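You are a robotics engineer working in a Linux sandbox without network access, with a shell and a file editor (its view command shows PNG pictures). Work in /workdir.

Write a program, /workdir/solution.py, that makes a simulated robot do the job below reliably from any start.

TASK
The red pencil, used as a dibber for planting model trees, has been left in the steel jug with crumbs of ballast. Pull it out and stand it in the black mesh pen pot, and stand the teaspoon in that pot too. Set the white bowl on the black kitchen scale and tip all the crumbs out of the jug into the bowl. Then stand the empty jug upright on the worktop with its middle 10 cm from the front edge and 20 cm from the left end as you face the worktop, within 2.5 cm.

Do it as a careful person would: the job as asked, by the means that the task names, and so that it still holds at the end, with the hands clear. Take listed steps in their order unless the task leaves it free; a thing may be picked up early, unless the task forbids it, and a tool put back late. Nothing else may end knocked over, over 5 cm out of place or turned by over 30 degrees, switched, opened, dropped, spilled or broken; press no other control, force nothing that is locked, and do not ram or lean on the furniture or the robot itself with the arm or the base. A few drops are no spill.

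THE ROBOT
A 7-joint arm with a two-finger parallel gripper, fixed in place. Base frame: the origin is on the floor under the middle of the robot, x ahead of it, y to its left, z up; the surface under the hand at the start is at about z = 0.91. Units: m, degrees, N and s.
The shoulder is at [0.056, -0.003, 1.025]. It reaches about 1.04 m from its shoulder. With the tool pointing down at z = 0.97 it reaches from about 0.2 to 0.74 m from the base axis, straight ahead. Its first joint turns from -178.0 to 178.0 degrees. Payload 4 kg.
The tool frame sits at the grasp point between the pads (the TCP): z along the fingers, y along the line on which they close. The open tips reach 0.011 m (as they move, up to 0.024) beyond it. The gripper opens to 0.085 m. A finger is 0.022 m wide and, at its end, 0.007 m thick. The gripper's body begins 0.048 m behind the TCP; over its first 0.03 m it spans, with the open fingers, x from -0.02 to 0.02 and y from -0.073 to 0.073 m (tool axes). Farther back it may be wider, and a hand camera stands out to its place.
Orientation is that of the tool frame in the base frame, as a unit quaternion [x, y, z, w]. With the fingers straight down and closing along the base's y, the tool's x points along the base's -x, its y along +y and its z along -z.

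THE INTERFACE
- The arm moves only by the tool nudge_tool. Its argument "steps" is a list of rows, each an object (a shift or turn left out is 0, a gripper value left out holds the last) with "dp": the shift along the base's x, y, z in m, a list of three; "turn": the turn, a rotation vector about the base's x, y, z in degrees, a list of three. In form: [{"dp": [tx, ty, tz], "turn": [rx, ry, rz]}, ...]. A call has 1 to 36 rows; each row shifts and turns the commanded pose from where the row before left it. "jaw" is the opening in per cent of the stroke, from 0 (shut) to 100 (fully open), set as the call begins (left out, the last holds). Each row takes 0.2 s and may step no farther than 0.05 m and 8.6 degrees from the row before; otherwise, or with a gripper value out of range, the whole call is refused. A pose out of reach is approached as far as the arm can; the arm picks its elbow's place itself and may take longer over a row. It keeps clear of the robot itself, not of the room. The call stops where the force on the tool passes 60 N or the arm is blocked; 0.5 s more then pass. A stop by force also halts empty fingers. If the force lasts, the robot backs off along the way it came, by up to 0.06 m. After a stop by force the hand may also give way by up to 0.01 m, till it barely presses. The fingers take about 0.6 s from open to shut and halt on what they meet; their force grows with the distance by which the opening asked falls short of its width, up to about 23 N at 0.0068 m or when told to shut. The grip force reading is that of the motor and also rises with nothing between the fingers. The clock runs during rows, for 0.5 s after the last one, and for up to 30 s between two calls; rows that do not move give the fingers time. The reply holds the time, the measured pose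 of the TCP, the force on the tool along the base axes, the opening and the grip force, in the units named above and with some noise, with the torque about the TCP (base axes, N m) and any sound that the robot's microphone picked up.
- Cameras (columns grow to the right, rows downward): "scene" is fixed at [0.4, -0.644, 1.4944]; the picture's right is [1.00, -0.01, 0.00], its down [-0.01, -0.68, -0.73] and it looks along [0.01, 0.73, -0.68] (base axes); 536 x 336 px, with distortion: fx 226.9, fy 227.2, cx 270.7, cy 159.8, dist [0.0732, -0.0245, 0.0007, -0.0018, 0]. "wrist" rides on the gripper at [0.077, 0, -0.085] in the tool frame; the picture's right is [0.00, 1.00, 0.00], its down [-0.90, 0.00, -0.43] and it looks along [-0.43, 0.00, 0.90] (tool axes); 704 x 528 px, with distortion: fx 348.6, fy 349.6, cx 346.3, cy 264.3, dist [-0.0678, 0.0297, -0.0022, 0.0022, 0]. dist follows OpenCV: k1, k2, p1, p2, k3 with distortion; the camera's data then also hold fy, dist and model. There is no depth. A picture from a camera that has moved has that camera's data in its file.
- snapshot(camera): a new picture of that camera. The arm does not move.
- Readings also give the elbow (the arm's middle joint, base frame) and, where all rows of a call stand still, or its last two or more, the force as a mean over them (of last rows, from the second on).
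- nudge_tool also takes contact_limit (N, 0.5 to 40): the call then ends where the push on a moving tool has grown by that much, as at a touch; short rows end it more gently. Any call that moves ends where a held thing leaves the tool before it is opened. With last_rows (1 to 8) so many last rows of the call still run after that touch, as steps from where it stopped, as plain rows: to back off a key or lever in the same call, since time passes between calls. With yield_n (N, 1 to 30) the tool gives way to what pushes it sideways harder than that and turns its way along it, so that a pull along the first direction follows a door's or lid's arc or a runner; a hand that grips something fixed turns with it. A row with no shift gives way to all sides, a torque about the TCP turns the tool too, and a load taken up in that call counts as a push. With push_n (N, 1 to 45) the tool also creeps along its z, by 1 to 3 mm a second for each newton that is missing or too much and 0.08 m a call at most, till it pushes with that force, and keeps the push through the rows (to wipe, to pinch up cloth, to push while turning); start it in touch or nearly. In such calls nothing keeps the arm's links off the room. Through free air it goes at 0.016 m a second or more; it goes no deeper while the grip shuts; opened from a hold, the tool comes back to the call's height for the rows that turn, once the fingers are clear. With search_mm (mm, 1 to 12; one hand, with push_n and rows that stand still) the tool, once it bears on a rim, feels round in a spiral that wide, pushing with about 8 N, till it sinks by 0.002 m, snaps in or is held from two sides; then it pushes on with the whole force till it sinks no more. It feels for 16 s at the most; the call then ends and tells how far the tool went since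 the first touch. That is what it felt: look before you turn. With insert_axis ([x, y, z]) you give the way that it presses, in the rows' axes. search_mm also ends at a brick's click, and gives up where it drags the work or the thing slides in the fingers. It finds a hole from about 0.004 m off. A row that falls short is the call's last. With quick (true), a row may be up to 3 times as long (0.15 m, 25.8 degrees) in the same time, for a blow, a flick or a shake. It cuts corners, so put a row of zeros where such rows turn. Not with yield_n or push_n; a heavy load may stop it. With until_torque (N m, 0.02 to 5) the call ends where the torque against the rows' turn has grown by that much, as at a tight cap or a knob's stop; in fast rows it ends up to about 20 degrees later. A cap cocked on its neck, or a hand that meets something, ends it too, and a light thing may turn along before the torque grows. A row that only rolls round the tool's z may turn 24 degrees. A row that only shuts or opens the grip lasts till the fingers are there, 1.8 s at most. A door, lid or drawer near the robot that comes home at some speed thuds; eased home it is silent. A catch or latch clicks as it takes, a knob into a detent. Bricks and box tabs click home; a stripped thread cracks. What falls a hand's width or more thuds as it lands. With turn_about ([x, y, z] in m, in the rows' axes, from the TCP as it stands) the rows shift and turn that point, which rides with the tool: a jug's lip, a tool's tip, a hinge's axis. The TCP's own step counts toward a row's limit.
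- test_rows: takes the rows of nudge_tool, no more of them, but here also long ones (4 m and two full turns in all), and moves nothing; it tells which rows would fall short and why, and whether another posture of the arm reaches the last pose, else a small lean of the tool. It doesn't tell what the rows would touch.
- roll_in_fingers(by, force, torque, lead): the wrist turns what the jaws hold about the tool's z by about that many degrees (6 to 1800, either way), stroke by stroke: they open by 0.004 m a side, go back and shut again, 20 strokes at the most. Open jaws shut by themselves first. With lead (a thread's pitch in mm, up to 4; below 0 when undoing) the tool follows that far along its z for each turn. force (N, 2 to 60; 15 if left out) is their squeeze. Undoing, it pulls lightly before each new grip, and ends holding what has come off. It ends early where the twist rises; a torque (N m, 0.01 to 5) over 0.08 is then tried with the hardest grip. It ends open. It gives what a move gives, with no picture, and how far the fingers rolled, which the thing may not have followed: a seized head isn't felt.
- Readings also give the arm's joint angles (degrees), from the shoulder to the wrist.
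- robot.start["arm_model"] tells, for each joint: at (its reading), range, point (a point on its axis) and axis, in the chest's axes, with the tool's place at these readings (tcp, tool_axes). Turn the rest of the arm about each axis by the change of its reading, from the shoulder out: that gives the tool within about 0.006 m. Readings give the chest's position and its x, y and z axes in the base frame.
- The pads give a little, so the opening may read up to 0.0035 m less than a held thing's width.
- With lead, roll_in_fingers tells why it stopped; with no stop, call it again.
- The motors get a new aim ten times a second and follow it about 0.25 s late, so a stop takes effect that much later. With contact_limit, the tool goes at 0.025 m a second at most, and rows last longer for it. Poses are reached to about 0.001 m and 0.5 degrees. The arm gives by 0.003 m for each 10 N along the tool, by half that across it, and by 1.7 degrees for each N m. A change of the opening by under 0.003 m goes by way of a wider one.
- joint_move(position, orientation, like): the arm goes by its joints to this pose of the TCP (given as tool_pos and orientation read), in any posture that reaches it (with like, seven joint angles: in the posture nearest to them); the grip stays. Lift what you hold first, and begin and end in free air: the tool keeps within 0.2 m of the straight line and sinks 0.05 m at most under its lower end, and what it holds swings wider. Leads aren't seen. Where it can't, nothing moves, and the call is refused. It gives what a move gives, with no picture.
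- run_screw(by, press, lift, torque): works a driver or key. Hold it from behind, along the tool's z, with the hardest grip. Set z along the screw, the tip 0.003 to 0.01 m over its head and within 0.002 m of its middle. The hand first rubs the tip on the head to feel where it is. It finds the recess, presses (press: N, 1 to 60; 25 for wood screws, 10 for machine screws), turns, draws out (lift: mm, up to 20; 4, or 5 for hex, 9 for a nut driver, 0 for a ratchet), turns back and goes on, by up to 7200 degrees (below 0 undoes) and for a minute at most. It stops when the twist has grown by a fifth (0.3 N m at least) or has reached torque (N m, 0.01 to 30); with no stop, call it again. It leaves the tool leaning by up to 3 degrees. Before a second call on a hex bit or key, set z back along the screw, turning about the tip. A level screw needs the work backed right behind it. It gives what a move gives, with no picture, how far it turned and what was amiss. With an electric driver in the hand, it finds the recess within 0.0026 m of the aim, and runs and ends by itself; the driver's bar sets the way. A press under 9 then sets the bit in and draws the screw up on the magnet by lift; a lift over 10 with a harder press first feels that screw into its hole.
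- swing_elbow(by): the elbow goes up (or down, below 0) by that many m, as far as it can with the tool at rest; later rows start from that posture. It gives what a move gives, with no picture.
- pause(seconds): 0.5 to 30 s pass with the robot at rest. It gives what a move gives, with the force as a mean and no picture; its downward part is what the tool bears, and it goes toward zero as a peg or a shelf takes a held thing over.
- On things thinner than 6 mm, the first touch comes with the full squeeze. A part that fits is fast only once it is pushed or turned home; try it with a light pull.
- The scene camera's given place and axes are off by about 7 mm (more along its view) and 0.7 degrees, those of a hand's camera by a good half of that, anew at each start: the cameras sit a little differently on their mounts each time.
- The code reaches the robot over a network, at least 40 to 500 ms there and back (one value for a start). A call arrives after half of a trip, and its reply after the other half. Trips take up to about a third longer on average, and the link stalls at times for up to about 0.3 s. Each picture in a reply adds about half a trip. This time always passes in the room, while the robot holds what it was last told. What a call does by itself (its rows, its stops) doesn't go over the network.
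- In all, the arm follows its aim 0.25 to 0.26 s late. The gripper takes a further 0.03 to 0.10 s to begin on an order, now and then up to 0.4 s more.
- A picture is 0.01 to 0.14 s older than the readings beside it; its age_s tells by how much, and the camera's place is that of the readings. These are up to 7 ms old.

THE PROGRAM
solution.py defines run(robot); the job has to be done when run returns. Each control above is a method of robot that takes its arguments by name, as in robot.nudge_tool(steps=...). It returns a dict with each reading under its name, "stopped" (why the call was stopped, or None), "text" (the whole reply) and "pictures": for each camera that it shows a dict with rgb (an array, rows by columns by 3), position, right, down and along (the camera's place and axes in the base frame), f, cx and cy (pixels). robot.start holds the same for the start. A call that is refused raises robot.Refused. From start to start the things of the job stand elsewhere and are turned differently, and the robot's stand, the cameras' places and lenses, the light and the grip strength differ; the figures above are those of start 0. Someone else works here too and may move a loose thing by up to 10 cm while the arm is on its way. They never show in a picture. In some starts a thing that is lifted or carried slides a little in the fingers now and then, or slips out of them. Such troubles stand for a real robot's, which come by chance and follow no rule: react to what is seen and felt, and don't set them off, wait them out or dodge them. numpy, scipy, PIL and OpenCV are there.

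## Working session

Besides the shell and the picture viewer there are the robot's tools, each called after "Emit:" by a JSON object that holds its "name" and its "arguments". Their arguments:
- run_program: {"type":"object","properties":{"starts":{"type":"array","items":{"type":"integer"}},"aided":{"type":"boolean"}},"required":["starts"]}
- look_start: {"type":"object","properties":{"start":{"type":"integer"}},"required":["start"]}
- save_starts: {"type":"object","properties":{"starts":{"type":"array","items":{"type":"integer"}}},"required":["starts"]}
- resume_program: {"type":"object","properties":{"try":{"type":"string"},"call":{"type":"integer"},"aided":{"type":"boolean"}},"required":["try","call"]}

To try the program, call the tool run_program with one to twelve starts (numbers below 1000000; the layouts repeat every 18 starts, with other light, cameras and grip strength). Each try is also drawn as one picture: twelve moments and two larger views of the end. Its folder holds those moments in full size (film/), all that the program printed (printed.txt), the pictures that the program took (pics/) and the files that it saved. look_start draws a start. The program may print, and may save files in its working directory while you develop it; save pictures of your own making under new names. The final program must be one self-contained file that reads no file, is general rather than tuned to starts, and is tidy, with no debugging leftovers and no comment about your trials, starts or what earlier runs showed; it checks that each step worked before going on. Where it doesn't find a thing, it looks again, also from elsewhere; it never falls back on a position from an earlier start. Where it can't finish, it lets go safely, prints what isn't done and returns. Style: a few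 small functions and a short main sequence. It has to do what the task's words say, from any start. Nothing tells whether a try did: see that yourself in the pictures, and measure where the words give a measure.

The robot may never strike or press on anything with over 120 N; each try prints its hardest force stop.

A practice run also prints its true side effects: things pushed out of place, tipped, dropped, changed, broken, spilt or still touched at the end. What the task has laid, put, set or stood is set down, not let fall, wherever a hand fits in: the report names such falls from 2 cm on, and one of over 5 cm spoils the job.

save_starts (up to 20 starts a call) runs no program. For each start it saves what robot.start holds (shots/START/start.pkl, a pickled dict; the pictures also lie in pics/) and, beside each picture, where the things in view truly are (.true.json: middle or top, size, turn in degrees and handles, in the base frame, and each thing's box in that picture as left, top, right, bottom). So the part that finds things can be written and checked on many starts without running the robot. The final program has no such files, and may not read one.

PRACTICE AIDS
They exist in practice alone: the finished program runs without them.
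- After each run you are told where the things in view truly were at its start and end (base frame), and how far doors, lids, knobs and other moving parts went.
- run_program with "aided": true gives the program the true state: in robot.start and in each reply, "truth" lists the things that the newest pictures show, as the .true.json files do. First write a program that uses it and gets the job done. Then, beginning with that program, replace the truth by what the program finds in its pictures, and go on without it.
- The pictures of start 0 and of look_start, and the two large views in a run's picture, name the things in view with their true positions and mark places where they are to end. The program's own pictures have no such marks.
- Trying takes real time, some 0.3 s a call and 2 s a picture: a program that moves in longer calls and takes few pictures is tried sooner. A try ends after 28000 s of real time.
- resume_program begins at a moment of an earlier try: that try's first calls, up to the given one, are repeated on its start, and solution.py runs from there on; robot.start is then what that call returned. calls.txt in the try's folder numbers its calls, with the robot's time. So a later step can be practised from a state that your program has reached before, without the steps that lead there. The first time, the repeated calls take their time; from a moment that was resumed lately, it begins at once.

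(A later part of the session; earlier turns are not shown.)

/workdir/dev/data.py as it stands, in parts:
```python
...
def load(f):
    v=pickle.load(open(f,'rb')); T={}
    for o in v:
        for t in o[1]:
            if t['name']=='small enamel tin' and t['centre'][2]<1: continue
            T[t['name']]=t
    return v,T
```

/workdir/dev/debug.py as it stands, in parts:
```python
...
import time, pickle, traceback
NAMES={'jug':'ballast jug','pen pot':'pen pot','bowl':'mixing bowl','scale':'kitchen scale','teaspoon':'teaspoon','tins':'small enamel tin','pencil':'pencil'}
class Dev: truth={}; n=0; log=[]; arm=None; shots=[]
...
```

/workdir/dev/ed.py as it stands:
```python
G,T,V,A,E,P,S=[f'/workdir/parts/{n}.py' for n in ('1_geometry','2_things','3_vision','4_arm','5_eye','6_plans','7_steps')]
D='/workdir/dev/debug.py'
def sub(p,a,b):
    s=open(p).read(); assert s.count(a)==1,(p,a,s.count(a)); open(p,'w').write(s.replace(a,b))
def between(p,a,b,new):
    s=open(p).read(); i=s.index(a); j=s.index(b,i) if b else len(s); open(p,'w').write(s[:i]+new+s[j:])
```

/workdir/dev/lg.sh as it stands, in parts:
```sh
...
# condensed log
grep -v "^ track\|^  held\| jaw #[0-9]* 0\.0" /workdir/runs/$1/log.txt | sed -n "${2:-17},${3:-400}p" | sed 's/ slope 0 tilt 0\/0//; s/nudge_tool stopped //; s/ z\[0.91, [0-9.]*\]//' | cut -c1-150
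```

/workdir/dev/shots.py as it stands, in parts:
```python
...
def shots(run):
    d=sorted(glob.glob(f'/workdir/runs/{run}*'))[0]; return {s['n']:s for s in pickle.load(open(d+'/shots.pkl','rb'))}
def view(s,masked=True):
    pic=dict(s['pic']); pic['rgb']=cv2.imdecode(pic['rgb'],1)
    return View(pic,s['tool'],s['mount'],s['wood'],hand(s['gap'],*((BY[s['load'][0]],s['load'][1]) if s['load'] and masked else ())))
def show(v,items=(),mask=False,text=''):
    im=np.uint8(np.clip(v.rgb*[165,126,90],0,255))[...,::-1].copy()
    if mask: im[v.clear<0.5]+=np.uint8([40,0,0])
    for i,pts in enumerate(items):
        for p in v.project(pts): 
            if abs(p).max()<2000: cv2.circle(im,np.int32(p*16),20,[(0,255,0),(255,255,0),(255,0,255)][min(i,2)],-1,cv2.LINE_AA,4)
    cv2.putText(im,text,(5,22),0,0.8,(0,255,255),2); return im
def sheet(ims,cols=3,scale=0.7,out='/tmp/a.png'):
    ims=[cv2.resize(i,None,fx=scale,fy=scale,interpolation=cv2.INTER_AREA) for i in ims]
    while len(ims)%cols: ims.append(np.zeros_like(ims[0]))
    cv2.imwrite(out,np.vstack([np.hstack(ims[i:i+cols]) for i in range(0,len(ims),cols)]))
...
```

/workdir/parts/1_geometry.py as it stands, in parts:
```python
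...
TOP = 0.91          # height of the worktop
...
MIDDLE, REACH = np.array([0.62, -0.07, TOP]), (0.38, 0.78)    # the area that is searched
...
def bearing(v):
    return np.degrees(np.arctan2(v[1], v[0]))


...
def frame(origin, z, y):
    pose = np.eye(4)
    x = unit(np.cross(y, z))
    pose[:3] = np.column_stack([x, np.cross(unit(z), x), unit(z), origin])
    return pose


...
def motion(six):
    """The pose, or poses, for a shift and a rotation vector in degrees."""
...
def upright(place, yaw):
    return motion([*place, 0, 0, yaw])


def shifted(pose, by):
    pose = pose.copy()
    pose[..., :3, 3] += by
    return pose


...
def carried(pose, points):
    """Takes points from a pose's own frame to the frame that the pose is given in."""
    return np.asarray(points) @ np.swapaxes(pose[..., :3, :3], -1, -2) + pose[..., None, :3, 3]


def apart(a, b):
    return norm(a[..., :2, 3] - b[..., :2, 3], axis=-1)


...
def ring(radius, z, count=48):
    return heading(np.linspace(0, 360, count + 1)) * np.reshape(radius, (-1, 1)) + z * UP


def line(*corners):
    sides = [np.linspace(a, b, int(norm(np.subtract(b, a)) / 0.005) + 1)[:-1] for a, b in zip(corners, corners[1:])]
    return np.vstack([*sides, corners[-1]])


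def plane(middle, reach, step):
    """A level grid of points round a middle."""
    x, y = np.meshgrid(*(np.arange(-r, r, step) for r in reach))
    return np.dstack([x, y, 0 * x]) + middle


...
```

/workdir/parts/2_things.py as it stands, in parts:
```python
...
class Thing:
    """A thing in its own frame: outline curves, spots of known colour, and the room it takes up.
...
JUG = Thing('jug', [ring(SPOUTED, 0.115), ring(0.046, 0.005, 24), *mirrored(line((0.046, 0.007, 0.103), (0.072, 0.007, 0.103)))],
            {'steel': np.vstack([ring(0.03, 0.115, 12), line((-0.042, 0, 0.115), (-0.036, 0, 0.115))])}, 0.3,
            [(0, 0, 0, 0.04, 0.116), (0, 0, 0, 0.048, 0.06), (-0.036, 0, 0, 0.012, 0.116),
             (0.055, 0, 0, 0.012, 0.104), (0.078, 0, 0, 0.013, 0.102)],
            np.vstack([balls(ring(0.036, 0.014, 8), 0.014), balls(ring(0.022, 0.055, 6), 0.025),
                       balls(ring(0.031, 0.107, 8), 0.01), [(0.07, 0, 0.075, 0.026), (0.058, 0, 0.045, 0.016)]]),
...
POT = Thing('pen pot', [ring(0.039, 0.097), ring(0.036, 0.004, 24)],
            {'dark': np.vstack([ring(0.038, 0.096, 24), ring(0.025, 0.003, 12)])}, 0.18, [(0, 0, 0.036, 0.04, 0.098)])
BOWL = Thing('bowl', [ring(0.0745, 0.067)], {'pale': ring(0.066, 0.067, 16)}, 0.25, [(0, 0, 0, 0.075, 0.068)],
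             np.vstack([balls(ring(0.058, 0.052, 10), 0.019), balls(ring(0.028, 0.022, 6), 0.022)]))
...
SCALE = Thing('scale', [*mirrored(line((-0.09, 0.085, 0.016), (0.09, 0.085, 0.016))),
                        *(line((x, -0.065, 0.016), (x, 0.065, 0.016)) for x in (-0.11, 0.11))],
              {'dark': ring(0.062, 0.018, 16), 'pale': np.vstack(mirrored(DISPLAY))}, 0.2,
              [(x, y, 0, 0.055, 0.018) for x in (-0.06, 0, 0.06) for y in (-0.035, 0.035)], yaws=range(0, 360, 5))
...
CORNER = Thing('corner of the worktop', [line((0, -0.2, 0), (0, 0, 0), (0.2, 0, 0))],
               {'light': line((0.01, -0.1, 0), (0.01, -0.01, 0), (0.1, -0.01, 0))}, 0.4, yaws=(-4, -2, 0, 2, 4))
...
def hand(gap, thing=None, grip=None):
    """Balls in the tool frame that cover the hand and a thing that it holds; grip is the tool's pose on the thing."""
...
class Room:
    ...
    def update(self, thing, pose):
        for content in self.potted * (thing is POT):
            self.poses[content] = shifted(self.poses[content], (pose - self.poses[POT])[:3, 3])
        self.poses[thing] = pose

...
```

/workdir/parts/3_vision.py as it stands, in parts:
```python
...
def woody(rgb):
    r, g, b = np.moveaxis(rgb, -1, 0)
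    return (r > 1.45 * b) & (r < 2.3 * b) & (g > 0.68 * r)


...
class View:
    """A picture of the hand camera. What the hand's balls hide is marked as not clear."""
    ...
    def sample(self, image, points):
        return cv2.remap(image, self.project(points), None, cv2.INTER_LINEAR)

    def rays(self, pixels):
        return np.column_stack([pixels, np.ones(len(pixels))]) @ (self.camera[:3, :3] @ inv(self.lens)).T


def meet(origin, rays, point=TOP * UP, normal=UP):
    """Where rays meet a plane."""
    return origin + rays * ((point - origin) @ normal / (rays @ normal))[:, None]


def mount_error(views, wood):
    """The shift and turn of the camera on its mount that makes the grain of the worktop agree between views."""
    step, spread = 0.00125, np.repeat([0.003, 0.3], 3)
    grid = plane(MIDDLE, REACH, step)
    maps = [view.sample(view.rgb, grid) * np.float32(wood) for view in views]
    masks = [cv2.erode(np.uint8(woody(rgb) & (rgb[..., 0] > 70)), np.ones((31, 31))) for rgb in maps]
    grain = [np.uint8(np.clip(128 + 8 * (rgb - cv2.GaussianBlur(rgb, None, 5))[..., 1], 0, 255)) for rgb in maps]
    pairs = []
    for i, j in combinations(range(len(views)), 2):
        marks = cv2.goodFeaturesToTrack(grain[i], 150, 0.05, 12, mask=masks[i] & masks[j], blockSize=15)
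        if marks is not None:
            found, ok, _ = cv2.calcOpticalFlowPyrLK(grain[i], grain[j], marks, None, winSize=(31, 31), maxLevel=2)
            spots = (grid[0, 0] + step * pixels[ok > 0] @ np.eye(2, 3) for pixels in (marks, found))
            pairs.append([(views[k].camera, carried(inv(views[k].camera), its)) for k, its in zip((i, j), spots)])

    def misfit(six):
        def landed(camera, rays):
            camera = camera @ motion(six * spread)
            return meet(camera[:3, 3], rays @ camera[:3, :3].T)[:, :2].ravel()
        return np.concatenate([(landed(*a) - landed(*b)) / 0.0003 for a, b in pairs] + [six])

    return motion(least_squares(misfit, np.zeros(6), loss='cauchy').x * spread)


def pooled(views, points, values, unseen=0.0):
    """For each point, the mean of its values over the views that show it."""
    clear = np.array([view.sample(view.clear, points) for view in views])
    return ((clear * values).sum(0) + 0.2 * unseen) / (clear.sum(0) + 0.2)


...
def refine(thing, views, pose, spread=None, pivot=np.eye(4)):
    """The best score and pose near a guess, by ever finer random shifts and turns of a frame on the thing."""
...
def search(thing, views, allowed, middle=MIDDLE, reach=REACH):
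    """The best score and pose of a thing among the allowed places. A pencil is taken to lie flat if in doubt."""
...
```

```bash
cd /workdir/runs; f(){ echo "== $1"; grep -B$2 -A$3 -m$4 SETBACK $1/log.txt | sed 's/ slope 0 tilt 0\/[0-9]*//; s/nudge_tool stopped //; s/ z\[0.9[01]*9*, [0-9.]*\]//' | cut -c1-130; }; f 037_start49 7 8 1; grep "search teaspoon" 037_start50/log.txt | cut -c1-100; f 037_start52 6 8 1; f 037_start53 12 3 1; f 037_start46 8 0 1
```

```text
== 037_start49
 search pen pot n1 0.27 [492 154 910] err[-0.9 -1.3 0.0] yaw 0/179
 go #28 t78 n6 c-1.0 [628 309 1083] 47/15 [25 38 -1.8 48 -4.3 80 19]
 go #32 t85 n8 c-0.3 [560 353 1056] -6/36 [49 27 -0.7 80 36 56 -14]
 search pencil n2 0.22 [664 343 914] err[-3.2 -4.8 0.0] yaw -129/-131
 go #36 t95 n6 c2.9 [604 270 1058] 51/35 [17 22 0.0 88 -27 44 49]
 jaw #37 0.022 -> 22.2
 track #40 pencil 0.60 vis 1.00 err[-2.8 -3.1 0.0] yaw -129/-131
SETBACK 43 the pencil is no longer where it was
 go #46 t107 n6 c-1.5 [456 117 1176] 48/16 [13 4.0 4.2 81 -10 83 37]
 search pen pot n1 0.32 [494 154 910] err[1.4 -1.2 0.0] yaw 0/179
 go #50 t114 n9 c-1.1 [628 308 1084] 47/16 [26 37 0.9 49 -6.3 79 20]
 go #54 t121 n8 c-0.3 [559 352 1055] -6/35 [49 27 -0.3 80 35 56 -13]
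 search pencil n2 0.22 [740 336 914] err[-2.6 -3.5 0.0] yaw -130/-130
 go #58 t131 n1 c5.2 [712 308 1010] 33/15 [24 51 -1.0 35 -1.5 79 9.3]
 jaw #59 0.022 -> 22.2
 track #62 pencil 0.53 vis 0.96 err[-1.2 -2.1 0.0] yaw -130/-130
 search teaspoon n6 0.09 [497 -336 910] err[58 191 0.0] yaw -66/63 slope 0 tilt 0/0 z[0.91, 0.924]
 search teaspoon n11 0.10 [874 -724 910] err[435 -197 0.0] yaw -114/63 slope 0 tilt 0/0 z[0.91, 0.92
 search teaspoon n6 0.36 [439 -528 910] err[-0.2 -0.6 0.0] yaw 63/63 slope 0 tilt 0/0 z[0.91, 0.924]
 search teaspoon n1 0.33 [439 -528 910] err[-0.4 -1.2 0.0] yaw 63/63 slope 0 tilt 0/0 z[0.91, 0.924]
 search teaspoon n2 0.10 [709 14 910] err[174 -180 -58] yaw 100/81 slope 0 tilt 0/58 z[0.911, 1.039]
== 037_start52
 go #28 t81 n9 c-1.2 [579 311 1071] 48/16 [27 30 -2.5 63 -3.8 72 16]
 go #32 t88 n6 c-0.3 [513 350 1045] -4/36 [52 23 -1.8 90 39 53 -22]
 search pencil n2 0.19 [615 344 914] err[-2.4 -4.4 0.0] yaw -130/-131
 go #36 t100 n6 c2.6 [563 280 1058] 50/35 [19 17 -1.6 95 -26 40 46]
 jaw #37 0.022 -> 22.0
 track #40 pencil 0.59 vis 1.00 err[-2.7 -3.0 0.0] yaw -130/-131
SETBACK 43 the pencil is no longer where it was
 go #46 t114 n9 c-1.5 [373 157 1165] 47/16 [19 -5.5 -1.0 92 -7.1 80 25]
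 search pen pot n1 0.38 [409 192 910] err[0.0 -0.3 0.0] yaw 0/94
 go #50 t121 n7 c-1.2 [579 310 1072] 47/15 [27 30 -2.5 63 -3.5 72 16]
 go #54 t128 n6 c-0.3 [513 348 1044] -4/36 [54 22 1.7 90 37 53 -21]
 search pencil n2 0.22 [692 351 914] err[-2.8 -3.1 0.0] yaw -129/-129 z[0.908, 0.919]
 go #58 t139 n3 c4.8 [672 327 1009] 42/5 [27 59 -2.5 16 1.0 99 15]
 jaw #59 0.022 -> 22.0
 track #62 pencil 0.60 vis 0.98 err[-3.7 -4.0 0.0] yaw -129/-129 z[0.908, 0.919]
== 037_start53
 go #159 t311 n8 c-1.5 [507 206 1196] -1/16 [29 15 -0.7 64 8.2 88 -29]
 search jug n1 0.46 [559 204 910] err[0.9 -0.4 0.0] yaw -39/-40
 go #164 t337 n6 c4.7 [565 180 1130] 106/66 [-26 48 -40 61 -36 92 102]
 jaw #165 0.085 -> 85.2
 track #168 jug 0.42 vis 0.97 err[0.8 -0.4 0.0] yaw -40/-40
 track #171 jug 0.41 vis 0.97 err[0.1 0.1 0.0] yaw -40/-40
 jaw #173 0 -> 77.7
 load #176 jug 0.10 gap 77.7 grip [0.0 0.0 102] 145/66 err[0.4 1.4 1.5] yaw -40/-40 z[0.946, 1.064]
 go #178 t359 n24 c6.1 [436 -108 1149] 17/66 [-59 -6.4 1.8 129 -74 68 111]
 load #180 jug 0.16 gap 76.6 grip [-0.9 0.7 111] 145/56 err[8.9 2.4 -6.5] yaw -130/-131 slope 11 tilt 11/5 z[1.034, 1.164]
  held #182 jug gap 76.6 err[9.0 2.4 -6.4] yaw -130/-131 slope 11 tilt 11/5 z[1.034, 1.164]
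 track #182 bowl 0.17 vis 0.45 err[1.6 1.2 0.0] yaw 0/94 z[0.928, 0.996]
SETBACK 182 the arm finds no way there
 go #184 t368 n35 c-4.9 [419 -240 1069] 25/56 [-70 16 -0.1 110 -59 74 124]
   stop 186 in row 15: touch F [0.0 -0.1 -2.5]
 touch #186 -6.8 [0.0 -0.1 -2.5] [-70 21 -0.2 114 -61 70 132]
== 037_start46
 crumbs False
 go #195 t437 n26 c1.5 [472 353 1058] 105/58 [10 32 -2.5 89 -59 76 118]
 load #197 jug 0.22 gap 78.1 grip [1.9 -1.3 106] 145/58 err[-0.9 5.7 -6.9] yaw -40/-40 z[0.947, 1.086]
   stop 200 in row 10: touch F [-0.4 0.9 -0.1]
 touch #200 -0.2 [-0.4 0.9 -0.1] [9.4 35 -3.3 92 -60 72 123]
 jaw #201 0.085 -> 85.4
 go #204 t454 n9 c-1.3 [471 302 1192] 89/16 [28 22 -0.4 54 -13 96 59]
 search jug n1 0.43 [475 343 910] err[1.1 -0.7 0.0] yaw -41/-40
SETBACK 206 the jug is not on its place
```

```bash
cd /workdir/dev && sed -n '/SETBACK 182/,$p' ../runs/037_start53/log.txt | grep -v "^ track\|pour" | sed -n 5,22p | cut -c1-130; OMP_NUM_THREADS=1 python - <<'EOF'
from shots import *
ims=[]
S=shots('037_start50'); ks=sorted(S)
for n in (ks[4],ks[9],ks[14]):
    s=S[n]; v=view(s); ims.append(show(v,[carried(upright([0.439,-0.527,TOP],63),ring(0.085,0,12))],mask=True,text=str(n)))
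for run,n in (('037_start53',176),('037_start53',182),('037_start46',197)):
    s=shots(run)[n]; ims.append(show(view(s),[carried(s['tool']@inv(s['load'][1]),JUG.points)],text=str(n)))
sheet(ims)
EOF
```

```text
 jaw #187 0.085 -> 85.3
 go #190 t383 n10 c-1.4 [368 -241 1195] -1/16 [-53 2.6 -6.0 79 -11 88 46]
 search jug n1 0.47 [405 -247 910] err[0.1 0.2 0.0] yaw -121/-120 slope 0 tilt 0/0 z[0.91, 1.026]
 go #194 t402 n6 c4.6 [386 -262 1130] 39/66 [-78 25 -1.3 94 -56 98 127]
 jaw #195 0.085 -> 85.3
 jaw #203 0 -> 78.4
 load #206 jug 0.11 gap 78.4 grip [0.0 0.0 102] 160/66 err[-0.6 -1.1 0.0] yaw -121/-121 slope 0 tilt 0/1 z[0.948, 1.066]
   stop 207 joint_move the held thing left the tool F [0.3 -0.5 0.4]
SETBACK 207 the jug slipped out of the fingers
 go #209 t428 n10 c-1.3 [391 -183 1196] -1/16 [-48 -0.3 -11 82 -9.1 86 36]
 search jug n1 0.45 [424 -220 910] err[0.3 -0.0 0.0] yaw -131/-130 slope 0 tilt 0/0 z[0.91, 1.026]
 go #213 t445 n6 c4.5 [408 -238 1130] 49/66 [-100 37 -49 87 -37 86 111]
 jaw #214 0.085 -> 85.2
 jaw #222 0 -> 78.6
 load #225 jug 0.12 gap 78.6 grip [0.0 0.0 102] 180/66 err[-1.1 -0.1 0.6] yaw -131/-130 slope 0 tilt 0/0 z[0.949, 1.065]
 go #226 t464 n26 c7.6 [432 -117 1148] 47/66 [-108 28 -67 105 -43 71 103]
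 load #228 jug 0.13 gap 78.6 grip [0.0 0.0 102] 180/66 err[-0.7 -0.6 0.2] yaw -135/-134 slope 0 tilt 5/5 z[1.041, 1.166]
  held #230 jug gap 78.6 err[-0.5 -0.3 0.7] yaw -135/-134 slope 0 tilt 5/5 z[1.042, 1.166]
```

View /tmp/a.png

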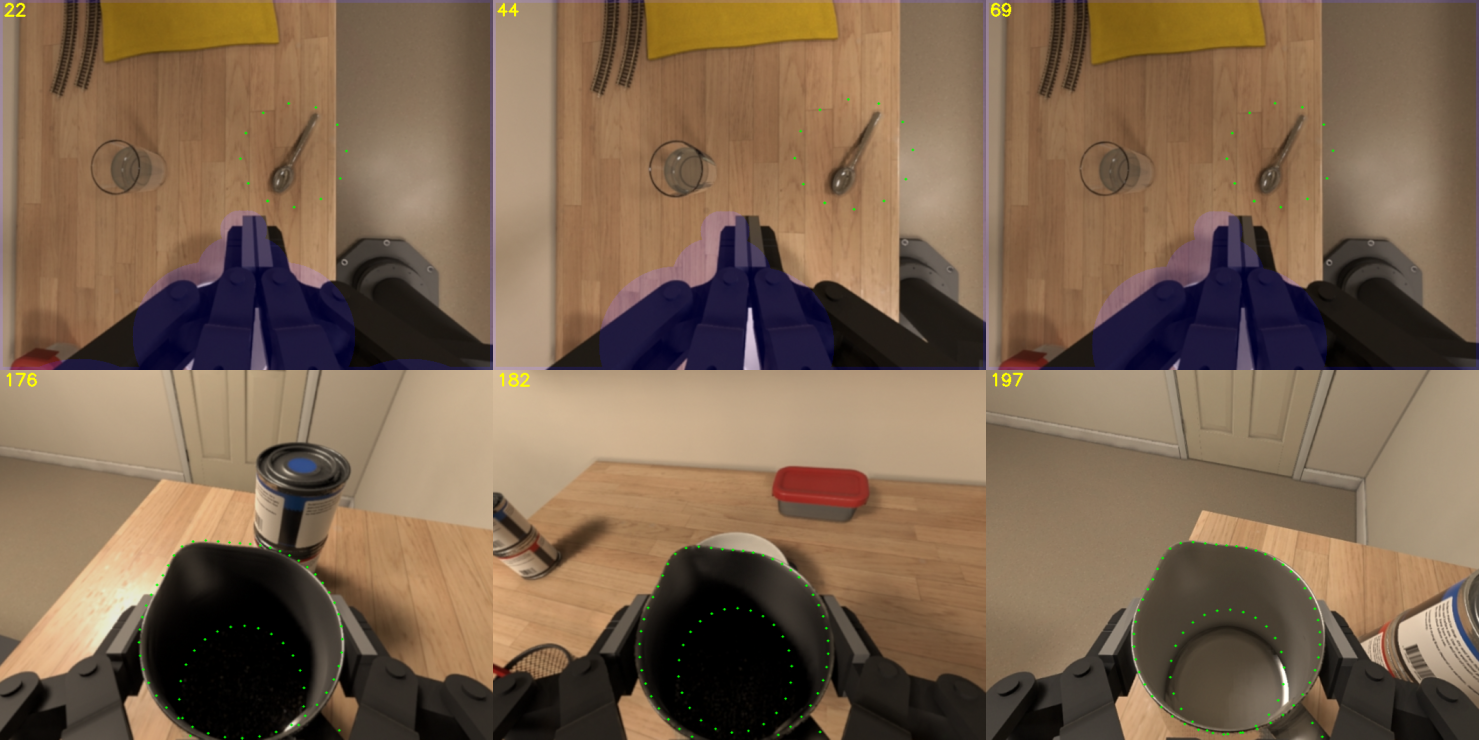

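```bash
cd /workdir/runs && grep "^ search\|mount" 037_start50/log.txt | head -34 | cut -c1-75
```

```text
mount [7.1 -0.6 4.4] [-0.3 -0.8 -0.1]
 search bowl n6 0.55 [535 -264 910] err[-9.6 -0.3 0.0] yaw 0/169 slope 0 ti
 search scale n6 0.41 [608 0.0 910] 
 search tins n6 0.28 [620 407 910] 
 search box n6 0.47 [861 -100 910] 
 search pen pot n6 0.26 [531 189 910] err[8.3 -2.0 0.0] yaw 0/176 slope 0 t
 search jug n6 0.33 [747 253 910] err[12 -1.1 0.0] yaw -42/-40 slope 0 tilt
 search corner of the worktop n6 0.42 [485 549 910] 
 search glass n6 0.35 [677 -499 910] 
 search teaspoon n6 0.09 [497 -336 910] err[58 191 0.0] yaw -66/63 slope 0 
 search pencil n6 0.28 [674 346 914] err[6.7 -2.3 0.0] yaw 49/-131 slope 0 
 search bowl n11 0.55 [536 -264 910] err[-9.1 -0.3 0.0] yaw 0/169 slope 0 t
 search scale n11 0.51 [608 0.1 910] 
 search tins n11 0.34 [628 398 910] 
 search box n11 0.42 [866 -100 910] 
 search pen pot n11 0.32 [532 190 910] err[9.0 -1.3 0.0] yaw 0/176 slope 0 
 search jug n11 0.39 [747 253 910] err[12 -1.0 0.0] yaw -42/-40 slope 0 til
 search corner of the worktop n11 0.48 [484 549 910] 
 search glass n11 0.33 [677 -498 910] 
 search teaspoon n11 0.10 [874 -724 910] err[435 -197 0.0] yaw -114/63 slop
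mount [-11 0.8 -0.1] [0.1 0.2 0.1]
 search bowl n6 0.62 [546 -265 910] err[0.7 -1.1 0.0] yaw 0/169 slope 0 til
 search scale n6 0.58 [599 -0.4 910] 
 search tins n6 0.65 [620 397 910] 
 search box n6 0.57 [870 -101 910] 
 search pen pot n6 0.33 [522 190 910] err[-1.2 -1.3 0.0] yaw 0/176 slope 0 
 search jug n6 0.37 [737 253 910] err[1.9 -1.2 0.0] yaw -42/-40 slope 0 til
 search corner of the worktop n6 0.60 [379 549 910] 
 search glass n6 0.33 [687 -499 910] 
 search teaspoon n6 0.36 [439 -528 910] err[-0.2 -0.6 0.0] yaw 63/63 slope 
 search pencil n6 0.46 [665 346 914] err[-1.8 -2.3 0.0] yaw 49/-131 slope 0
 search pen pot n1 0.35 [523 191 910] err[0.3 -0.2 0.0] yaw 0/176 slope 0 t
 search pencil n2 0.21 [663 344 914] err[-4.2 -4.4 0.0] yaw -130/-131 slope
 search pen pot n2 0.33 [522 190 910] err[-1.2 -1.0 0.0] yaw 0/176 slope 0 
```

```bash
cd /workdir/runs && ls 037_start50/pics | head -4; for r in 03[2567]*; do echo $r $(grep -m1 mount $r/log.txt) $(grep -m1 "search bowl" $r/log.txt | grep -o "[0-9.]* \[.*err\[[^]]*\]") $(grep -m1 "search corner" $r/log.txt | cut -c33-); done; head -7 037_start50/log.txt; cat 037_start50/pics/000_wrist.json | head -c 600
```

```text
000_scene.json
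000_scene.png
000_wrist.json
000_wrist.png
032_start15 mount [-2.6 -2.9 -4.9] [0.1 -0.2 0.0] 0.58 [532 -393 910] err[1.3 -1.0 0.0] 0.56 [330 499 910]
032_start2 mount [1.1 0.1 3.1] [0.0 -0.1 -0.1] 0.51 [660 -359 910] err[1.5 0.0 0.0] 0.60 [329 549 910]
032_start3 mount [-0.7 5.1 -8.2] [-0.5 -0.2 0.1] 0.50 [628 -257 910] err[-1.7 1.2 0.0] 0.55 [328 550 910]
032_start8 mount [1.5 -1.1 7.5] [-0.4 0.1 -0.2] 0.51 [639 -211 910] err[2.2 -0.1 0.0] 0.56 [428 549 910]
035_start0 mount [1.6 3.0 -2.7] [-0.2 0.3 0.1] 0.67 [555 -188 910] err[1.1 -1.2 0.0] 0.59 [379 599 910]
035_start2 mount [1.1 0.2 3.2] [0.0 -0.1 -0.1] 0.49 [658 -359 910] err[-0.2 0.4 0.0] 0.61 [329 549 910]
035_start4 mount [-2.5 -0.2 -4.0] [-0.3 0.1 -0.1] 0.48 [682 -213 910] err[1.1 0.0 0.0] 0.60 [378 550 910]
035_start8 mount [1.4 -1.1 7.4] [-0.4 0.1 -0.2] 0.52 [636 -211 910] err[-1.0 0.1 0.0] 0.56 [428 549 910]
036_start37 mount [-4.1 0.6 -1.1] [-0.2 -0.0 0.0] 0.39 [510 -483 910] err[-0.2 0.4 0.0] 0.55 [379 499 910]
036_start41 mount [5.3 6.2 -5.0] [0.2 -0.5 0.2] 0.50 [608 -318 910] err[1.3 -1.2 0.0] 0.53 [378 500 910]
036_start43 mount [-0.3 -0.9 11] [0.3 0.0 0.1] 0.64 [654 -267 910] err[2.5 -0.5 0.0] 0.56 [379 549 910]
036_start45 mount [-2.2 0.8 -4.3] [0.1 -0.2 -0.2] 0.55 [426 -198 910] err[-0.1 0.3 0.0] 0.55 [328 549 910]
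036_start47 mount [1.8 -0.3 -2.7] [-0.2 -0.1 0.4] 0.55 [549 -315 910] err[-0.4 -0.3 0.0] 0.62 [378 499 910]
036_start48 mount [3.8 1.7 -6.4] [0.2 -0.3 -0.3] 0.55 [492 -427 910] err[-0.9 0.3 0.0] 0.59 [328 549 910]
037_start38 mount [0.2 -5.2 3.8] [0.2 -0.3 -0.1] 0.54 [660 -360 910] err[2.4 -1.1 0.0] 0.56 [330 548 910]
037_start39 mount [-0.9 3.7 -7.0] [-0.1 0.1 0.2] 0.51 [630 -259 910] err[0.3 -0.6 0.0] 0.56 [330 548 910]
037_start42 mount [-0.2 -0.1 -3.5] [-0.2 0.1 0.3] 0.43 [667 -228 910] err[1.9 -0.9 0.0] 0.54 [329 549 910]
037_start46 mount [0.9 -2.0 -2.0] [0.2 -0.1 -0.7] 0.70 [567 -198 910] err[1.6 -0.8 0.0] 0.57 [379 549 910]
037_start49 mount [-0.6 0.8 1.3] [-0.0 0.4 0.3] 0.56 [772 -291 910] err[2.6 -0.1 0.0] 0.64 [379 549 910]
037_start50 mount [7.1 -0.6 4.4] [-0.3 -0.8 -0.1] 0.55 [535 -264 910] err[-9.6 -0.3 0.0] 0.42 [485 549 910]
037_start52 mount [-1.1 4.4 -9.8] [-0.0 0.6 -0.0] 0.49 [648 -274 910] err[2.4 -0.5 0.0] 0.53 [328 549 910]
037_start53 mount [0.1 0.8 2.5] [-0.1 -0.4 -0.2] 0.58 [503 -257 910] err[1.5 -0.5 0.0] 0.52 [329 499 910]
 jaw #1 0 -> 0.0
 go #3 t7 n6 c-0.9 [458 317 1210] 66/27 [30 10 2.4 71 -17 77 65]
 go #6 t11 n13 c-1.0 [443 99 1214] 56/25 [7.2 -0.2 9.2 81 -21 86 94]
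 go #10 t16 n14 c-0.9 [439 -107 1220] 44/20 [-28 5.9 3.3 72 -20 96 120]
 go #16 t31 n14 c-0.6 [450 -214 1211] -63/26 [-9.2 3.7 7.5 78 18 80 -76]
 go #20 t36 n7 c-1.0 [465 -440 1208] -70/28 [-40 22 1.9 56 13 78 -51]
mount [7.1 -0.6 4.4] [-0.3 -0.8 -0.1]
{"position": [0.2289, 0.3199, 1.3132], "right": [0.0016, 1.0, 0.001], "down": [0.9018, -0.0018, 0.4322], "along": [0.4322, 0.0002, -0.9018], "f": 348.6, "cx": 346.3, "cy": 264.3, "fy": 349.6, "dist": [-0.0678, 0.0297, -0.0022, 0.0022, 0], "model": "radial", "age_s": 0.053}
```

```bash
cd /workdir/dev && cat > t_mount.py <<'EOF'
from shots import *
import json,re,os
from multiprocessing import Pool
cv2.setNumThreads(1)
def cam(p): return frame(p['position'],p['along'],p['down'])
def sweep(run):
    S=shots(run); ss=[S[n] for n in sorted(S)[:5]]; m=ss[0]['mount']; d=glob.glob(f'/workdir/runs/{run}*')[0]
    p=json.load(open(d+'/pics/000_wrist.json')); p['rgb']=cv2.imread(d+'/pics/000_wrist.png')[...,::-1]
    first=View(p,cam(p)@inv(m),m,ss[0]['wood'],hand(0.085)); T={}
    for s in ss: T.update(s['truth'])
    return [first]+[view(s) for s in ss],ss[0]['wood'],T
def tracks(views,wood,back=False):
    step=0.00125; grid=plane(MIDDLE,REACH,step)
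    maps=[v.sample(v.rgb,grid)*np.float32(wood) for v in views]
    masks=[cv2.erode(np.uint8(woody(rgb)&(rgb[...,0]>70)),np.ones((31,31))) for rgb in maps]
    grain=[np.uint8(np.clip(128+8*(rgb-cv2.GaussianBlur(rgb,None,5))[...,1],0,255)) for rgb in maps]
    for i,j in combinations(range(len(views)),2):
        marks=cv2.goodFeaturesToTrack(grain[i],150,0.05,12,mask=masks[i]&masks[j],blockSize=15)
        if marks is not None:
            found,ok,_=cv2.calcOpticalFlowPyrLK(grain[i],grain[j],marks,None,winSize=(31,31),maxLevel=2)
            d=(found-marks)[ok>0]*1.25; med=np.median(d,0); print(i,j,len(d),med,'agree',(norm(d-med,axis=1)<3).sum())
    cv2.imwrite('/tmp/a.png',np.hstack([cv2.resize(g*m,None,fx=0.4,fy=0.4,interpolation=cv2.INTER_AREA) for g,m in zip(grain,masks)]))
if __name__=='__main__':
    v,w,T=sweep('037_start50'); tracks(v,w); print(mount_error(v,w)[:3,3]*1e3)
EOF
OMP_NUM_THREADS=1 python t_mount.py
```

```text
0 1 124 [ 8.4 -5.9] agree 68
0 2 107 [ 8.9 -3.5] agree 40
0 3 119 [ 7.5 -6. ] agree 20
0 4 49 [ -4.1 -13.1] agree 22
1 2 98 [0.8 4.3] agree 63
1 3 35 [ 2.5 10.6] agree 15
1 4 14 [-2.4 -0.7] agree 1
2 3 144 [0.6 4.7] agree 109
2 4 43 [-1.2 -0.4] agree 2
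3 4 137 [ 2.8 -3.8] agree 5
3 5 88 [ 3.7 -3.4] agree 3
4 5 150 [-0.2  0.4] agree 126
[ 7.1 -0.6  4.4]
```

```bash
cd /workdir/dev && cat > t_mount2.py <<'EOF'
from t_mount import *
import time
def matches(a,b,mask,half=20,reach=30):
    """Pairs of pixels at which two maps show the same patch."""
    marks=cv2.goodFeaturesToTrack(a,100,0.05,16,mask=mask,blockSize=15)
    for mark in () if marks is None else marks[:,0]:
        patch,area=(cv2.getRectSubPix(image,(2*r+1,)*2,mark) for image,r in ((a,half),(b,half+reach)))
        _,fit,_,where=cv2.minMaxLoc(cv2.matchTemplate(area,patch,cv2.TM_CCOEFF_NORMED))
        if fit>FIT: yield mark,mark+where-reach
FIT=0.6
def mount2(views,wood,verbose=False):
    step,spread=0.00125,np.repeat([0.003,0.3],3); grid=plane(MIDDLE,REACH,step)
    maps=[v.sample(v.rgb,grid)*np.float32(wood) for v in views]
    masks=[cv2.erode(np.uint8(woody(rgb)&(rgb[...,0]>70)),np.ones((41,41))) for rgb in maps]
    grain=[(rgb-cv2.GaussianBlur(rgb,None,5))[...,1].clip(-16,16) for rgb in maps]
    pairs=[]
    for i,j in combinations(range(len(views)),2):
        m=np.reshape(list(matches(grain[i],grain[j],masks[i]&masks[j])),(-1,2,2))
        if verbose and len(m): d=(m[:,1]-m[:,0])*1.25; print(i,j,len(d),np.median(d,0),(norm(d-np.median(d,0),axis=1)<4).sum())
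        spots=grid[0,0]+step*m@np.eye(2,3)
        pairs.append([(views[k].camera,carried(inv(views[k].camera),spots[:,n])) for n,k in enumerate((i,j))])
    def misfit(six):
        def landed(camera,rays):
            camera=camera@motion(six*spread); return meet(camera[:3,3],rays@camera[:3,:3].T)[:,:2].ravel()
        return np.concatenate([(landed(*a)-landed(*b))/0.0005 for a,b in pairs]+[six])
    six=np.zeros(6)
    for scale in (10,1): six=least_squares(misfit,six,loss='cauchy',f_scale=scale).x
    return motion(six*spread)
def one(run):
    v,w,T=sweep(run); cams=[a.camera for a in v]; rng=np.random.default_rng(hash(run)%1000); o=f'{run:12s}'
    t=time.time(); e=mount2(v,w); t=time.time()-t; six=lambda e:np.r_[e[:3,3]*1e3,Rot.from_matrix(e[:3,:3]).as_rotvec(degrees=True)]
    o+=f' {t:.1f}s {six(e)}'; old=mount_error(v,w)
    for name,m in (('old',old),('new',e)):
        for a,c in zip(v,cams): a.camera=c@m
        P=[]
        for th,n in ((BOWL,'mixing bowl'),(POT,'pen pot')):
            tp=upright([*T[n]['centre'][:2],TOP],0); P.append(norm((refine(th,v,tp)[1]-tp)[:2,3])*1e3)
        o+=f' {name} {np.array(P)}'
    bad=[]
    for k in range(3):
        d=motion(rng.normal(size=6)*np.repeat([0.005,0.5],3))
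        for a,c in zip(v,cams): a.camera=c@e@d
        bad.append(norm((d@mount2(v,w))[:3,3])*1e3)
    return o+f' perturbed {np.array(bad)}'
if __name__=='__main__':
    v,w,T=sweep('037_start50'); mount2(v,w,True)
    runs=[d.split('/')[3] for d in sorted(glob.glob('/workdir/runs/03[5-9]*/shots.pkl'))]
    with Pool(2) as p: print('\n'.join(p.map(one,runs)))
EOF
time OMP_NUM_THREADS=1 python t_mount2.py
```

```text
0 1 60 [ 8.8 -6.2] 46
0 2 53 [ 8.8 -3.8] 39
0 3 56 [14.4 -4.4] 2
0 4 18 [ -3.8 -12.5] 14
1 2 51 [1.2 3.8] 46
1 3 16 [ 2.5 11.2] 15
1 4 3 [-27.5  -2.5] 3
2 3 74 [0. 5.] 69
2 4 17 [-23.8  -3.8] 12
3 4 93 [-21.2  -2.5] 60
3 5 54 [-25.   -1.2] 47
4 5 97 [0. 0.] 94
035_start0   1.4s [ 1.5  3.1 -2.7 -0.2  0.3  0.1] old [1.6 1.1] new [1.6 1.2] perturbed [0.2 0.2 0.2]
035_start2   1.0s [ 1.1  0.8  3.5  0.1 -0.1 -0.1] old [0.5 1.5] new [0.7 1.7] perturbed [0.6 0.5 0.6]
035_start4   1.0s [-2.6 -0.  -4.  -0.3  0.1 -0.1] old [1.1 0.8] new [1.1 1.6] perturbed [0.2 0.4 0.2]
035_start8   1.1s [ 1.5 -1.   7.5 -0.3  0.1 -0.2] old [0.9 1.6] new [0.8 1.6] perturbed [0.1 0.1 0.1]
036_start37  1.0s [-4.   0.7 -1.1 -0.2 -0.   0.1] old [0.5 1.5] new [0.6 1. ] perturbed [0.4 0.1 0.3]
036_start41  1.0s [ 5.4  6.3 -4.9  0.2 -0.5  0.2] old [1.7 1.3] new [1.7 1.4] perturbed [0.3 0.3 0.3]
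036_start43  1.1s [-0.4 -0.9 10.6  0.3  0.   0. ] old [2.6 0.6] new [2.8 0.7] perturbed [0.1 0.1 0.1]
036_start45  1.1s [-2.1  0.4 -4.5  0.1 -0.2 -0.2] old [0.4 0.3] new [0.4 0.9] perturbed [0.4 0.5 0.7]
036_start47  1.1s [ 2.1 -0.3 -2.5 -0.2 -0.1  0.4] old [0.7 1.5] new [0.6 1.3] perturbed [0.2 0.3 0.2]
036_start48  1.1s [ 3.5  1.9 -6.3  0.2 -0.3 -0.3] old [0.9 0.6] new [0.8 0.6] perturbed [0.6 0.3 0.2]
037_start38  1.1s [ 0.4 -4.9  3.8  0.2 -0.4 -0.1] old [2.7 1.9] new [2.6 1.9] perturbed [0.2 0.2 0.1]
037_start39  0.9s [-0.6  4.  -6.9 -0.1  0.1  0.2] old [0.8 1.6] new [0.6 1.8] perturbed [0.2 0.5 0.5]
037_start42  1.0s [ 0.  -0.1 -3.4 -0.2  0.1  0.3] old [1.2 1.4] new [1.2 1.3] perturbed [0.6 0.2 0.2]
037_start46  1.0s [ 1.3 -1.8 -1.9  0.3 -0.2 -0.7] old [1.7 0.9] new [1.6 0.7] perturbed [0.3 0.2 0.3]
037_start49  1.1s [-0.3  0.7  1.  -0.1  0.4  0.3] old [2.6 1.4] new [2.9 1.5] perturbed [0.3 0.3 0.2]
037_start50  0.9s [-3.7  0.3  4.3 -0.2 -0.5 -0. ] old [ 9.7 10.1] new [0.1 1.9] perturbed [0.4 0.3 0.2]
037_start52  1.1s [-0.9  4.2 -9.9 -0.1  0.6  0. ] old [2.4 0.9] new [2.4 0.7] perturbed [0.6 0.4 0.3]
037_start53  1.1s [ 0.   1.   2.4 -0.1 -0.3 -0.2] old [1.6 0.5] new [1.7 0.8] perturbed [0.4 0.3 0.3]
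real	1m2.612s
user	1m51.392s
sys	0m6.034s
```

```bash
cd /workdir/dev && python - <<'EOF'
from ed import *
between(V,"def mount_error","def pooled",'''def same_spots(a, b, mask, half=20, reach=30):
    """Pairs of pixels at which two maps show the same patch."""
    marks = cv2.goodFeaturesToTrack(a, 100, 0.05, 16, mask=mask, blockSize=15)
    for mark in () if marks is None else marks[:, 0]:
        patch, area = (cv2.getRectSubPix(image, (2 * r + 1,) * 2, mark) for image, r in ((a, half), (b, half + reach)))
        _, fit, _, where = cv2.minMaxLoc(cv2.matchTemplate(area, patch, cv2.TM_CCOEFF_NORMED))
        if fit > 0.6:
            yield mark, mark + where - reach


def mount_error(views, wood):
    """The shift and turn of the camera on its mount that makes the grain of the worktop agree between views."""
    step, spread = 0.00125, np.repeat([0.003, 0.3], 3)
    grid, pairs = plane(MIDDLE, REACH, step), []
    maps = [view.sample(view.rgb, grid) * np.float32(wood) for view in views]
    masks = [cv2.erode(np.uint8(woody(rgb) & (rgb[..., 0] > 70)), np.ones((41, 41))) for rgb in maps]
    grain = [np.clip(rgb - cv2.GaussianBlur(rgb, None, 5), -16, 16)[..., 1] for rgb in maps]
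    for i, j in combinations(range(len(views)), 2):
        pixels = np.reshape(list(same_spots(grain[i], grain[j], masks[i] & masks[j])), (-1, 2, 2))
        spots = np.swapaxes(grid[0, 0] + step * pixels @ np.eye(2, 3), 0, 1)
        pairs.append([(views[k].camera, carried(inv(views[k].camera), its)) for k, its in zip((i, j), spots)])

    def misfit(six):
        def landed(camera, rays):
            camera = camera @ motion(six * spread)
            return meet(camera[:3, 3], rays @ camera[:3, :3].T)[:, :2].ravel()
        return np.concatenate([(landed(*a) - landed(*b)) / 0.0005 for a, b in pairs] + [six])

    rough = least_squares(misfit, np.zeros(6), loss='cauchy', f_scale=10).x
    return motion(least_squares(misfit, rough, loss='cauchy').x * spread)


''')
EOF
cat > t_corner.py <<'EOF'
from t_mount import *
NEW=Thing('c',[line((0, -0.2, 0), (0, 0, 0), (0.2, 0, 0))],{'light': line((0.01, -0.1, 0), (0.01, -0.01, 0), (0.1, -0.01, 0)),'steel':line((-0.015,-0.2,0),(-0.015,0.015,0),(0.1,0.015,0))},0.4,yaws=(-4,-2,0,2,4))
NEW2=Thing('c',[line((0, -0.2, 0), (0, 0, 0), (0.2, 0, 0))],{'light': line((0.01, -0.1, 0), (0.01, -0.01, 0), (0.1, -0.01, 0)),'steel':line((-0.015,-0.2,0),(-0.015,-0.02,0))},0.4,yaws=(-4,-2,0,2,4))
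def one(run):
    v,w,T=sweep(run); e=mount_error(v,w); o=f'{run:12s}'
    for a in v: a.camera=a.camera@e
    sc=search(SCALE,v,lambda p:np.ones(len(p),bool))[1]; tp=shifted(sc,[-0.219,0.55,0])
    for th in (CORNER,NEW,NEW2):
        a=search(th,v,lambda p:apart(p,tp)<0.015); b=search(th,v,lambda p:(apart(p,tp)>0.025))
        o+=f' | {a[0]:.2f} {(a[1]-tp)[:2,3]*1e3} {bearing(a[1][:3,0]):.1f} f {b[0]:.2f} {(b[1]-tp)[:2,3]*100}'
    return o
if __name__=='__main__':
    runs=[d.split('/')[3] for d in sorted(glob.glob('/workdir/runs/03[5-9]*/shots.pkl'))]
    with Pool(2) as p: print('\n'.join(p.map(one,runs)))
EOF
time OMP_NUM_THREADS=1 python t_corner.py
```

```text
035_start0   | 0.59 [-1.4 -0.9] -0.0 f 0.53 [ 9.5 -0.1] | 0.36 [-1.3 -1.3] 0.1 f 0.26 [  -0.2 -105.8] | 0.21 [-0.2  1.3] -0.8 f 0.31 [  -0.1 -105.7]
035_start2   | 0.61 [-0.6 -0.9] 0.0 f 0.56 [ 9.6 -0.1] | 0.45 [-0.9 -0.6] -0.2 f 0.21 [ 5.2 -0.1] | 0.34 [-1.  -0.5] -0.2 f 0.23 [ 62.  -54.2]
035_start4   | 0.60 [-1.4 -0.9] -0.1 f 0.56 [ 9.5 -0.1] | 0.49 [-1.4 -0.9] -0.0 f 0.26 [ -0.2 -64.5] | 0.42 [-1.8 -1. ] 0.0 f 0.35 [ -0.2 -64.6]
035_start8   | 0.56 [-1.7 -0.6] -0.1 f 0.50 [ 9.5 -0.1] | 0.51 [-1.6 -0.4] -0.1 f 0.25 [ -0.3 -38.9] | 0.51 [-1.5 -0.3] -0.2 f 0.33 [ -0.3 -63.7]
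036_start37  | 0.55 [-0.7 -0.4] -0.1 f 0.52 [ 9.5 -0.1] | 0.41 [-0.8 -0.8] 0.0 f 0.22 [  -0.1 -107.2] | 0.33 [-0.9 -0.9] 0.1 f 0.29 [ -0.1 -94.7]
036_start41  | 0.53 [-0.7 -0.4] -0.1 f 0.49 [ 9.5 -0.1] | 0.38 [-0.8 -0.4] -0.1 f 0.23 [39.  -0.1] | 0.30 [-0.8 -0.5] -0.1 f 0.32 [ -0.2 -63.7]
036_start43  | 0.56 [-1.  -0.9] 0.1 f 0.50 [13.6 -0.1] | 0.38 [-0.3 -0.5] -0.0 f 0.21 [ 9.5 -0.1] | 0.28 [-0.2 -0.5] -0.1 f 0.24 [ -0.1 -64.4]
036_start45  | 0.55 [-1.  -1.4] -0.0 f 0.50 [ 9.5 -0.2] | 0.29 [-1.1 -1.4] -0.0 f 0.20 [ 9.5 -0.1] | 0.12 [-1.1 -1.6] 0.0 f 0.23 [ -0.1 -63.4]
036_start47  | 0.62 [-1.2 -0.9] -0.1 f 0.56 [ 9.5 -0.1] | 0.36 [-1.1 -1.3] -0.1 f 0.21 [ -0.2 -80. ] | 0.26 [-1.6 -1.4] 0.1 f 0.31 [ -0.2 -80. ]
036_start48  | 0.59 [-1.3 -1.2] 0.1 f 0.53 [ 9.5 -0.2] | 0.46 [-1.2 -1.2] 0.0 f 0.26 [32.2 -0. ] | 0.38 [-1.4 -1.3] 0.1 f 0.31 [ -0.1 -92.5]
037_start38  | 0.56 [ 0.3 -1.1] -0.1 f 0.49 [ 9.6 -0.1] | 0.32 [ 0.3 -1.1] -0.1 f 0.21 [ -0.1 -63.5] | 0.17 [ 0.3 -1.1] -0.1 f 0.31 [ -0.1 -63.5]
037_start39  | 0.56 [ 0.4 -1.3] -0.1 f 0.50 [ 9.6 -0.2] | 0.34 [ 0.4 -1.3] -0.1 f 0.21 [ 9.6 -0.1] | 0.19 [ 0.4 -1.3] -0.1 f 0.23 [34.8 -0.2]
037_start42  | 0.54 [ 0.1 -0.7] -0.1 f 0.51 [ 9.6 -0.1] | 0.38 [-0.  -0.9] 0.0 f 0.24 [ -0.1 -63.6] | 0.28 [-0. -1.] 0.1 f 0.34 [ -0.1 -63.6]
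037_start46  | 0.57 [-0.1 -0.6] -0.1 f 0.50 [ 9.6 -0.1] | 0.37 [-0.2 -0.5] -0.1 f 0.20 [ 9.6 -0. ] | 0.24 [-0.2 -0.5] -0.1 f 0.25 [ -0.2 -94.9]
037_start49  | 0.63 [-0.7 -0.6] -0.1 f 0.54 [ 9.6 -0.1] | 0.23 [-1.  -0.4] -0.0 f 0.22 [ -0.1 -65. ] | 0.14 [-0.8 -0.1] -0.2 f 0.34 [ -0.1 -65. ]
037_start50  | 0.59 [-1.1 -0.8] -0.1 f 0.49 [ 9.6 -0.1] | 0.39 [-1.1 -0.7] -0.1 f 0.22 [ -0.1 -64.9] | 0.24 [ 2.3 -0.9] 0.0 f 0.34 [ -0.1 -65. ]
037_start52  | 0.53 [-0.4 -0.8] -0.0 f 0.50 [ 9.6 -0.1] | 0.39 [-0.4 -0.8] 0.0 f 0.20 [34.9 -0.1] | 0.30 [ 0.1 -0.8] -0.0 f 0.26 [ -0.  -63.5]
037_start53  | 0.52 [-0.3 -1.1] -0.0 f 0.48 [ 9.6 -0.1] | 0.32 [-0.3 -1.1] -0.0 f 0.18 [28.6 -0. ] | 0.20 [-0.3 -1.1] -0.0 f 0.22 [ -0.1 -46. ]
real	3m1.405s
user	5m41.165s
sys	0m6.094s
```

```bash
cd /workdir/dev && cat > t_corner2.py <<'EOF'
from t_mount import *
np.set_printoptions(precision=2)
def one(run):
    v,w,T=sweep(run); o=f'{run:12s}'; L=open(f'/workdir/runs/{run}/log.txt').read()
    c=np.array(re.findall(r'corner of the worktop n\d+ \S+ \[(\S+) (\S+) ',L)[-1],float)/1e3; tp=upright([*c,TOP],0)
    for name,pts in (('front',line((-0.02,-0.2,0),(-0.02,-0.02,0))),('far',line((-0.045,-0.2,0),(-0.045,-0.02,0))),('left',line((0.02,0.02,0),(0.2,0.02,0))),('wood',line((0.075,-0.2,0),(0.075,-0.02,0)))):
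        P=carried(tp,pts)[None]; x=np.vstack([a.sample(a.rgb,P)[0][a.sample(a.clear,P)[0]>0.5] for a in v])+0.02
        o+=f' | {name} b/r {np.percentile(x[:,2]/x[:,0],[10,50,90])} g {np.median(x[:,1]):.1f}' if name!='far' else f' far {np.percentile(x[:,2]/x[:,0],[10,50])}'
    return o
if __name__=='__main__':
    runs=[d.split('/')[3] for d in sorted(glob.glob('/workdir/runs/03[5-9]*/shots.pkl'))][::2]
    with Pool(2) as p: print('\n'.join(p.map(one,runs)))
EOF
time OMP_NUM_THREADS=1 python t_corner2.py
```

```text
035_start0   | front b/r [1.19 1.25 1.45] g 1.1 far [1.2  1.26] | left b/r [1.2  1.21 1.23] g 1.0 | wood b/r [0.99 1.   1.04] g 1.3
035_start4   | front b/r [1.19 1.23 1.43] g 0.9 far [1.2  1.22] | left b/r [1.17 1.18 1.3 ] g 0.8 | wood b/r [0.97 0.99 1.02] g 1.1
036_start37  | front b/r [1.09 1.14 1.33] g 1.0 far [1.11 1.17] | left b/r [1.08 1.09 1.11] g 0.8 | wood b/r [0.89 0.92 0.94] g 1.2
036_start43  | front b/r [1.18 1.29 1.41] g 1.1 far [1.18 1.29] | left b/r [1.13 1.15 1.17] g 0.9 | wood b/r [0.94 0.96 0.98] g 1.1
036_start47  | front b/r [1.08 1.13 1.33] g 1.2 far [1.09 1.13] | left b/r [1.08 1.1  1.2 ] g 1.0 | wood b/r [0.88 0.9  0.92] g 1.3
037_start38  | front b/r [1.18 1.28 1.37] g 1.2 far [1.2  1.26] | left b/r [1.15 1.17 1.18] g 1.0 | wood b/r [0.97 0.99 1.01] g 1.3
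037_start42  | front b/r [1.18 1.26 1.38] g 1.1 far [1.18 1.26] | left b/r [1.16 1.18 1.19] g 0.9 | wood b/r [0.96 1.   1.03] g 1.2
037_start49  | front b/r [1.11 1.18 1.35] g 1.4 far [1.11 1.17] | left b/r [1.1  1.12 1.2 ] g 1.1 | wood b/r [0.89 0.91 0.93] g 1.3
037_start52  | front b/r [1.15 1.22 1.36] g 1.1 far [1.15 1.22] | left b/r [1.13 1.15 1.16] g 0.9 | wood b/r [0.94 0.98 1.02] g 1.2
real	0m3.596s
user	0m4.768s
sys	0m0.939s
```

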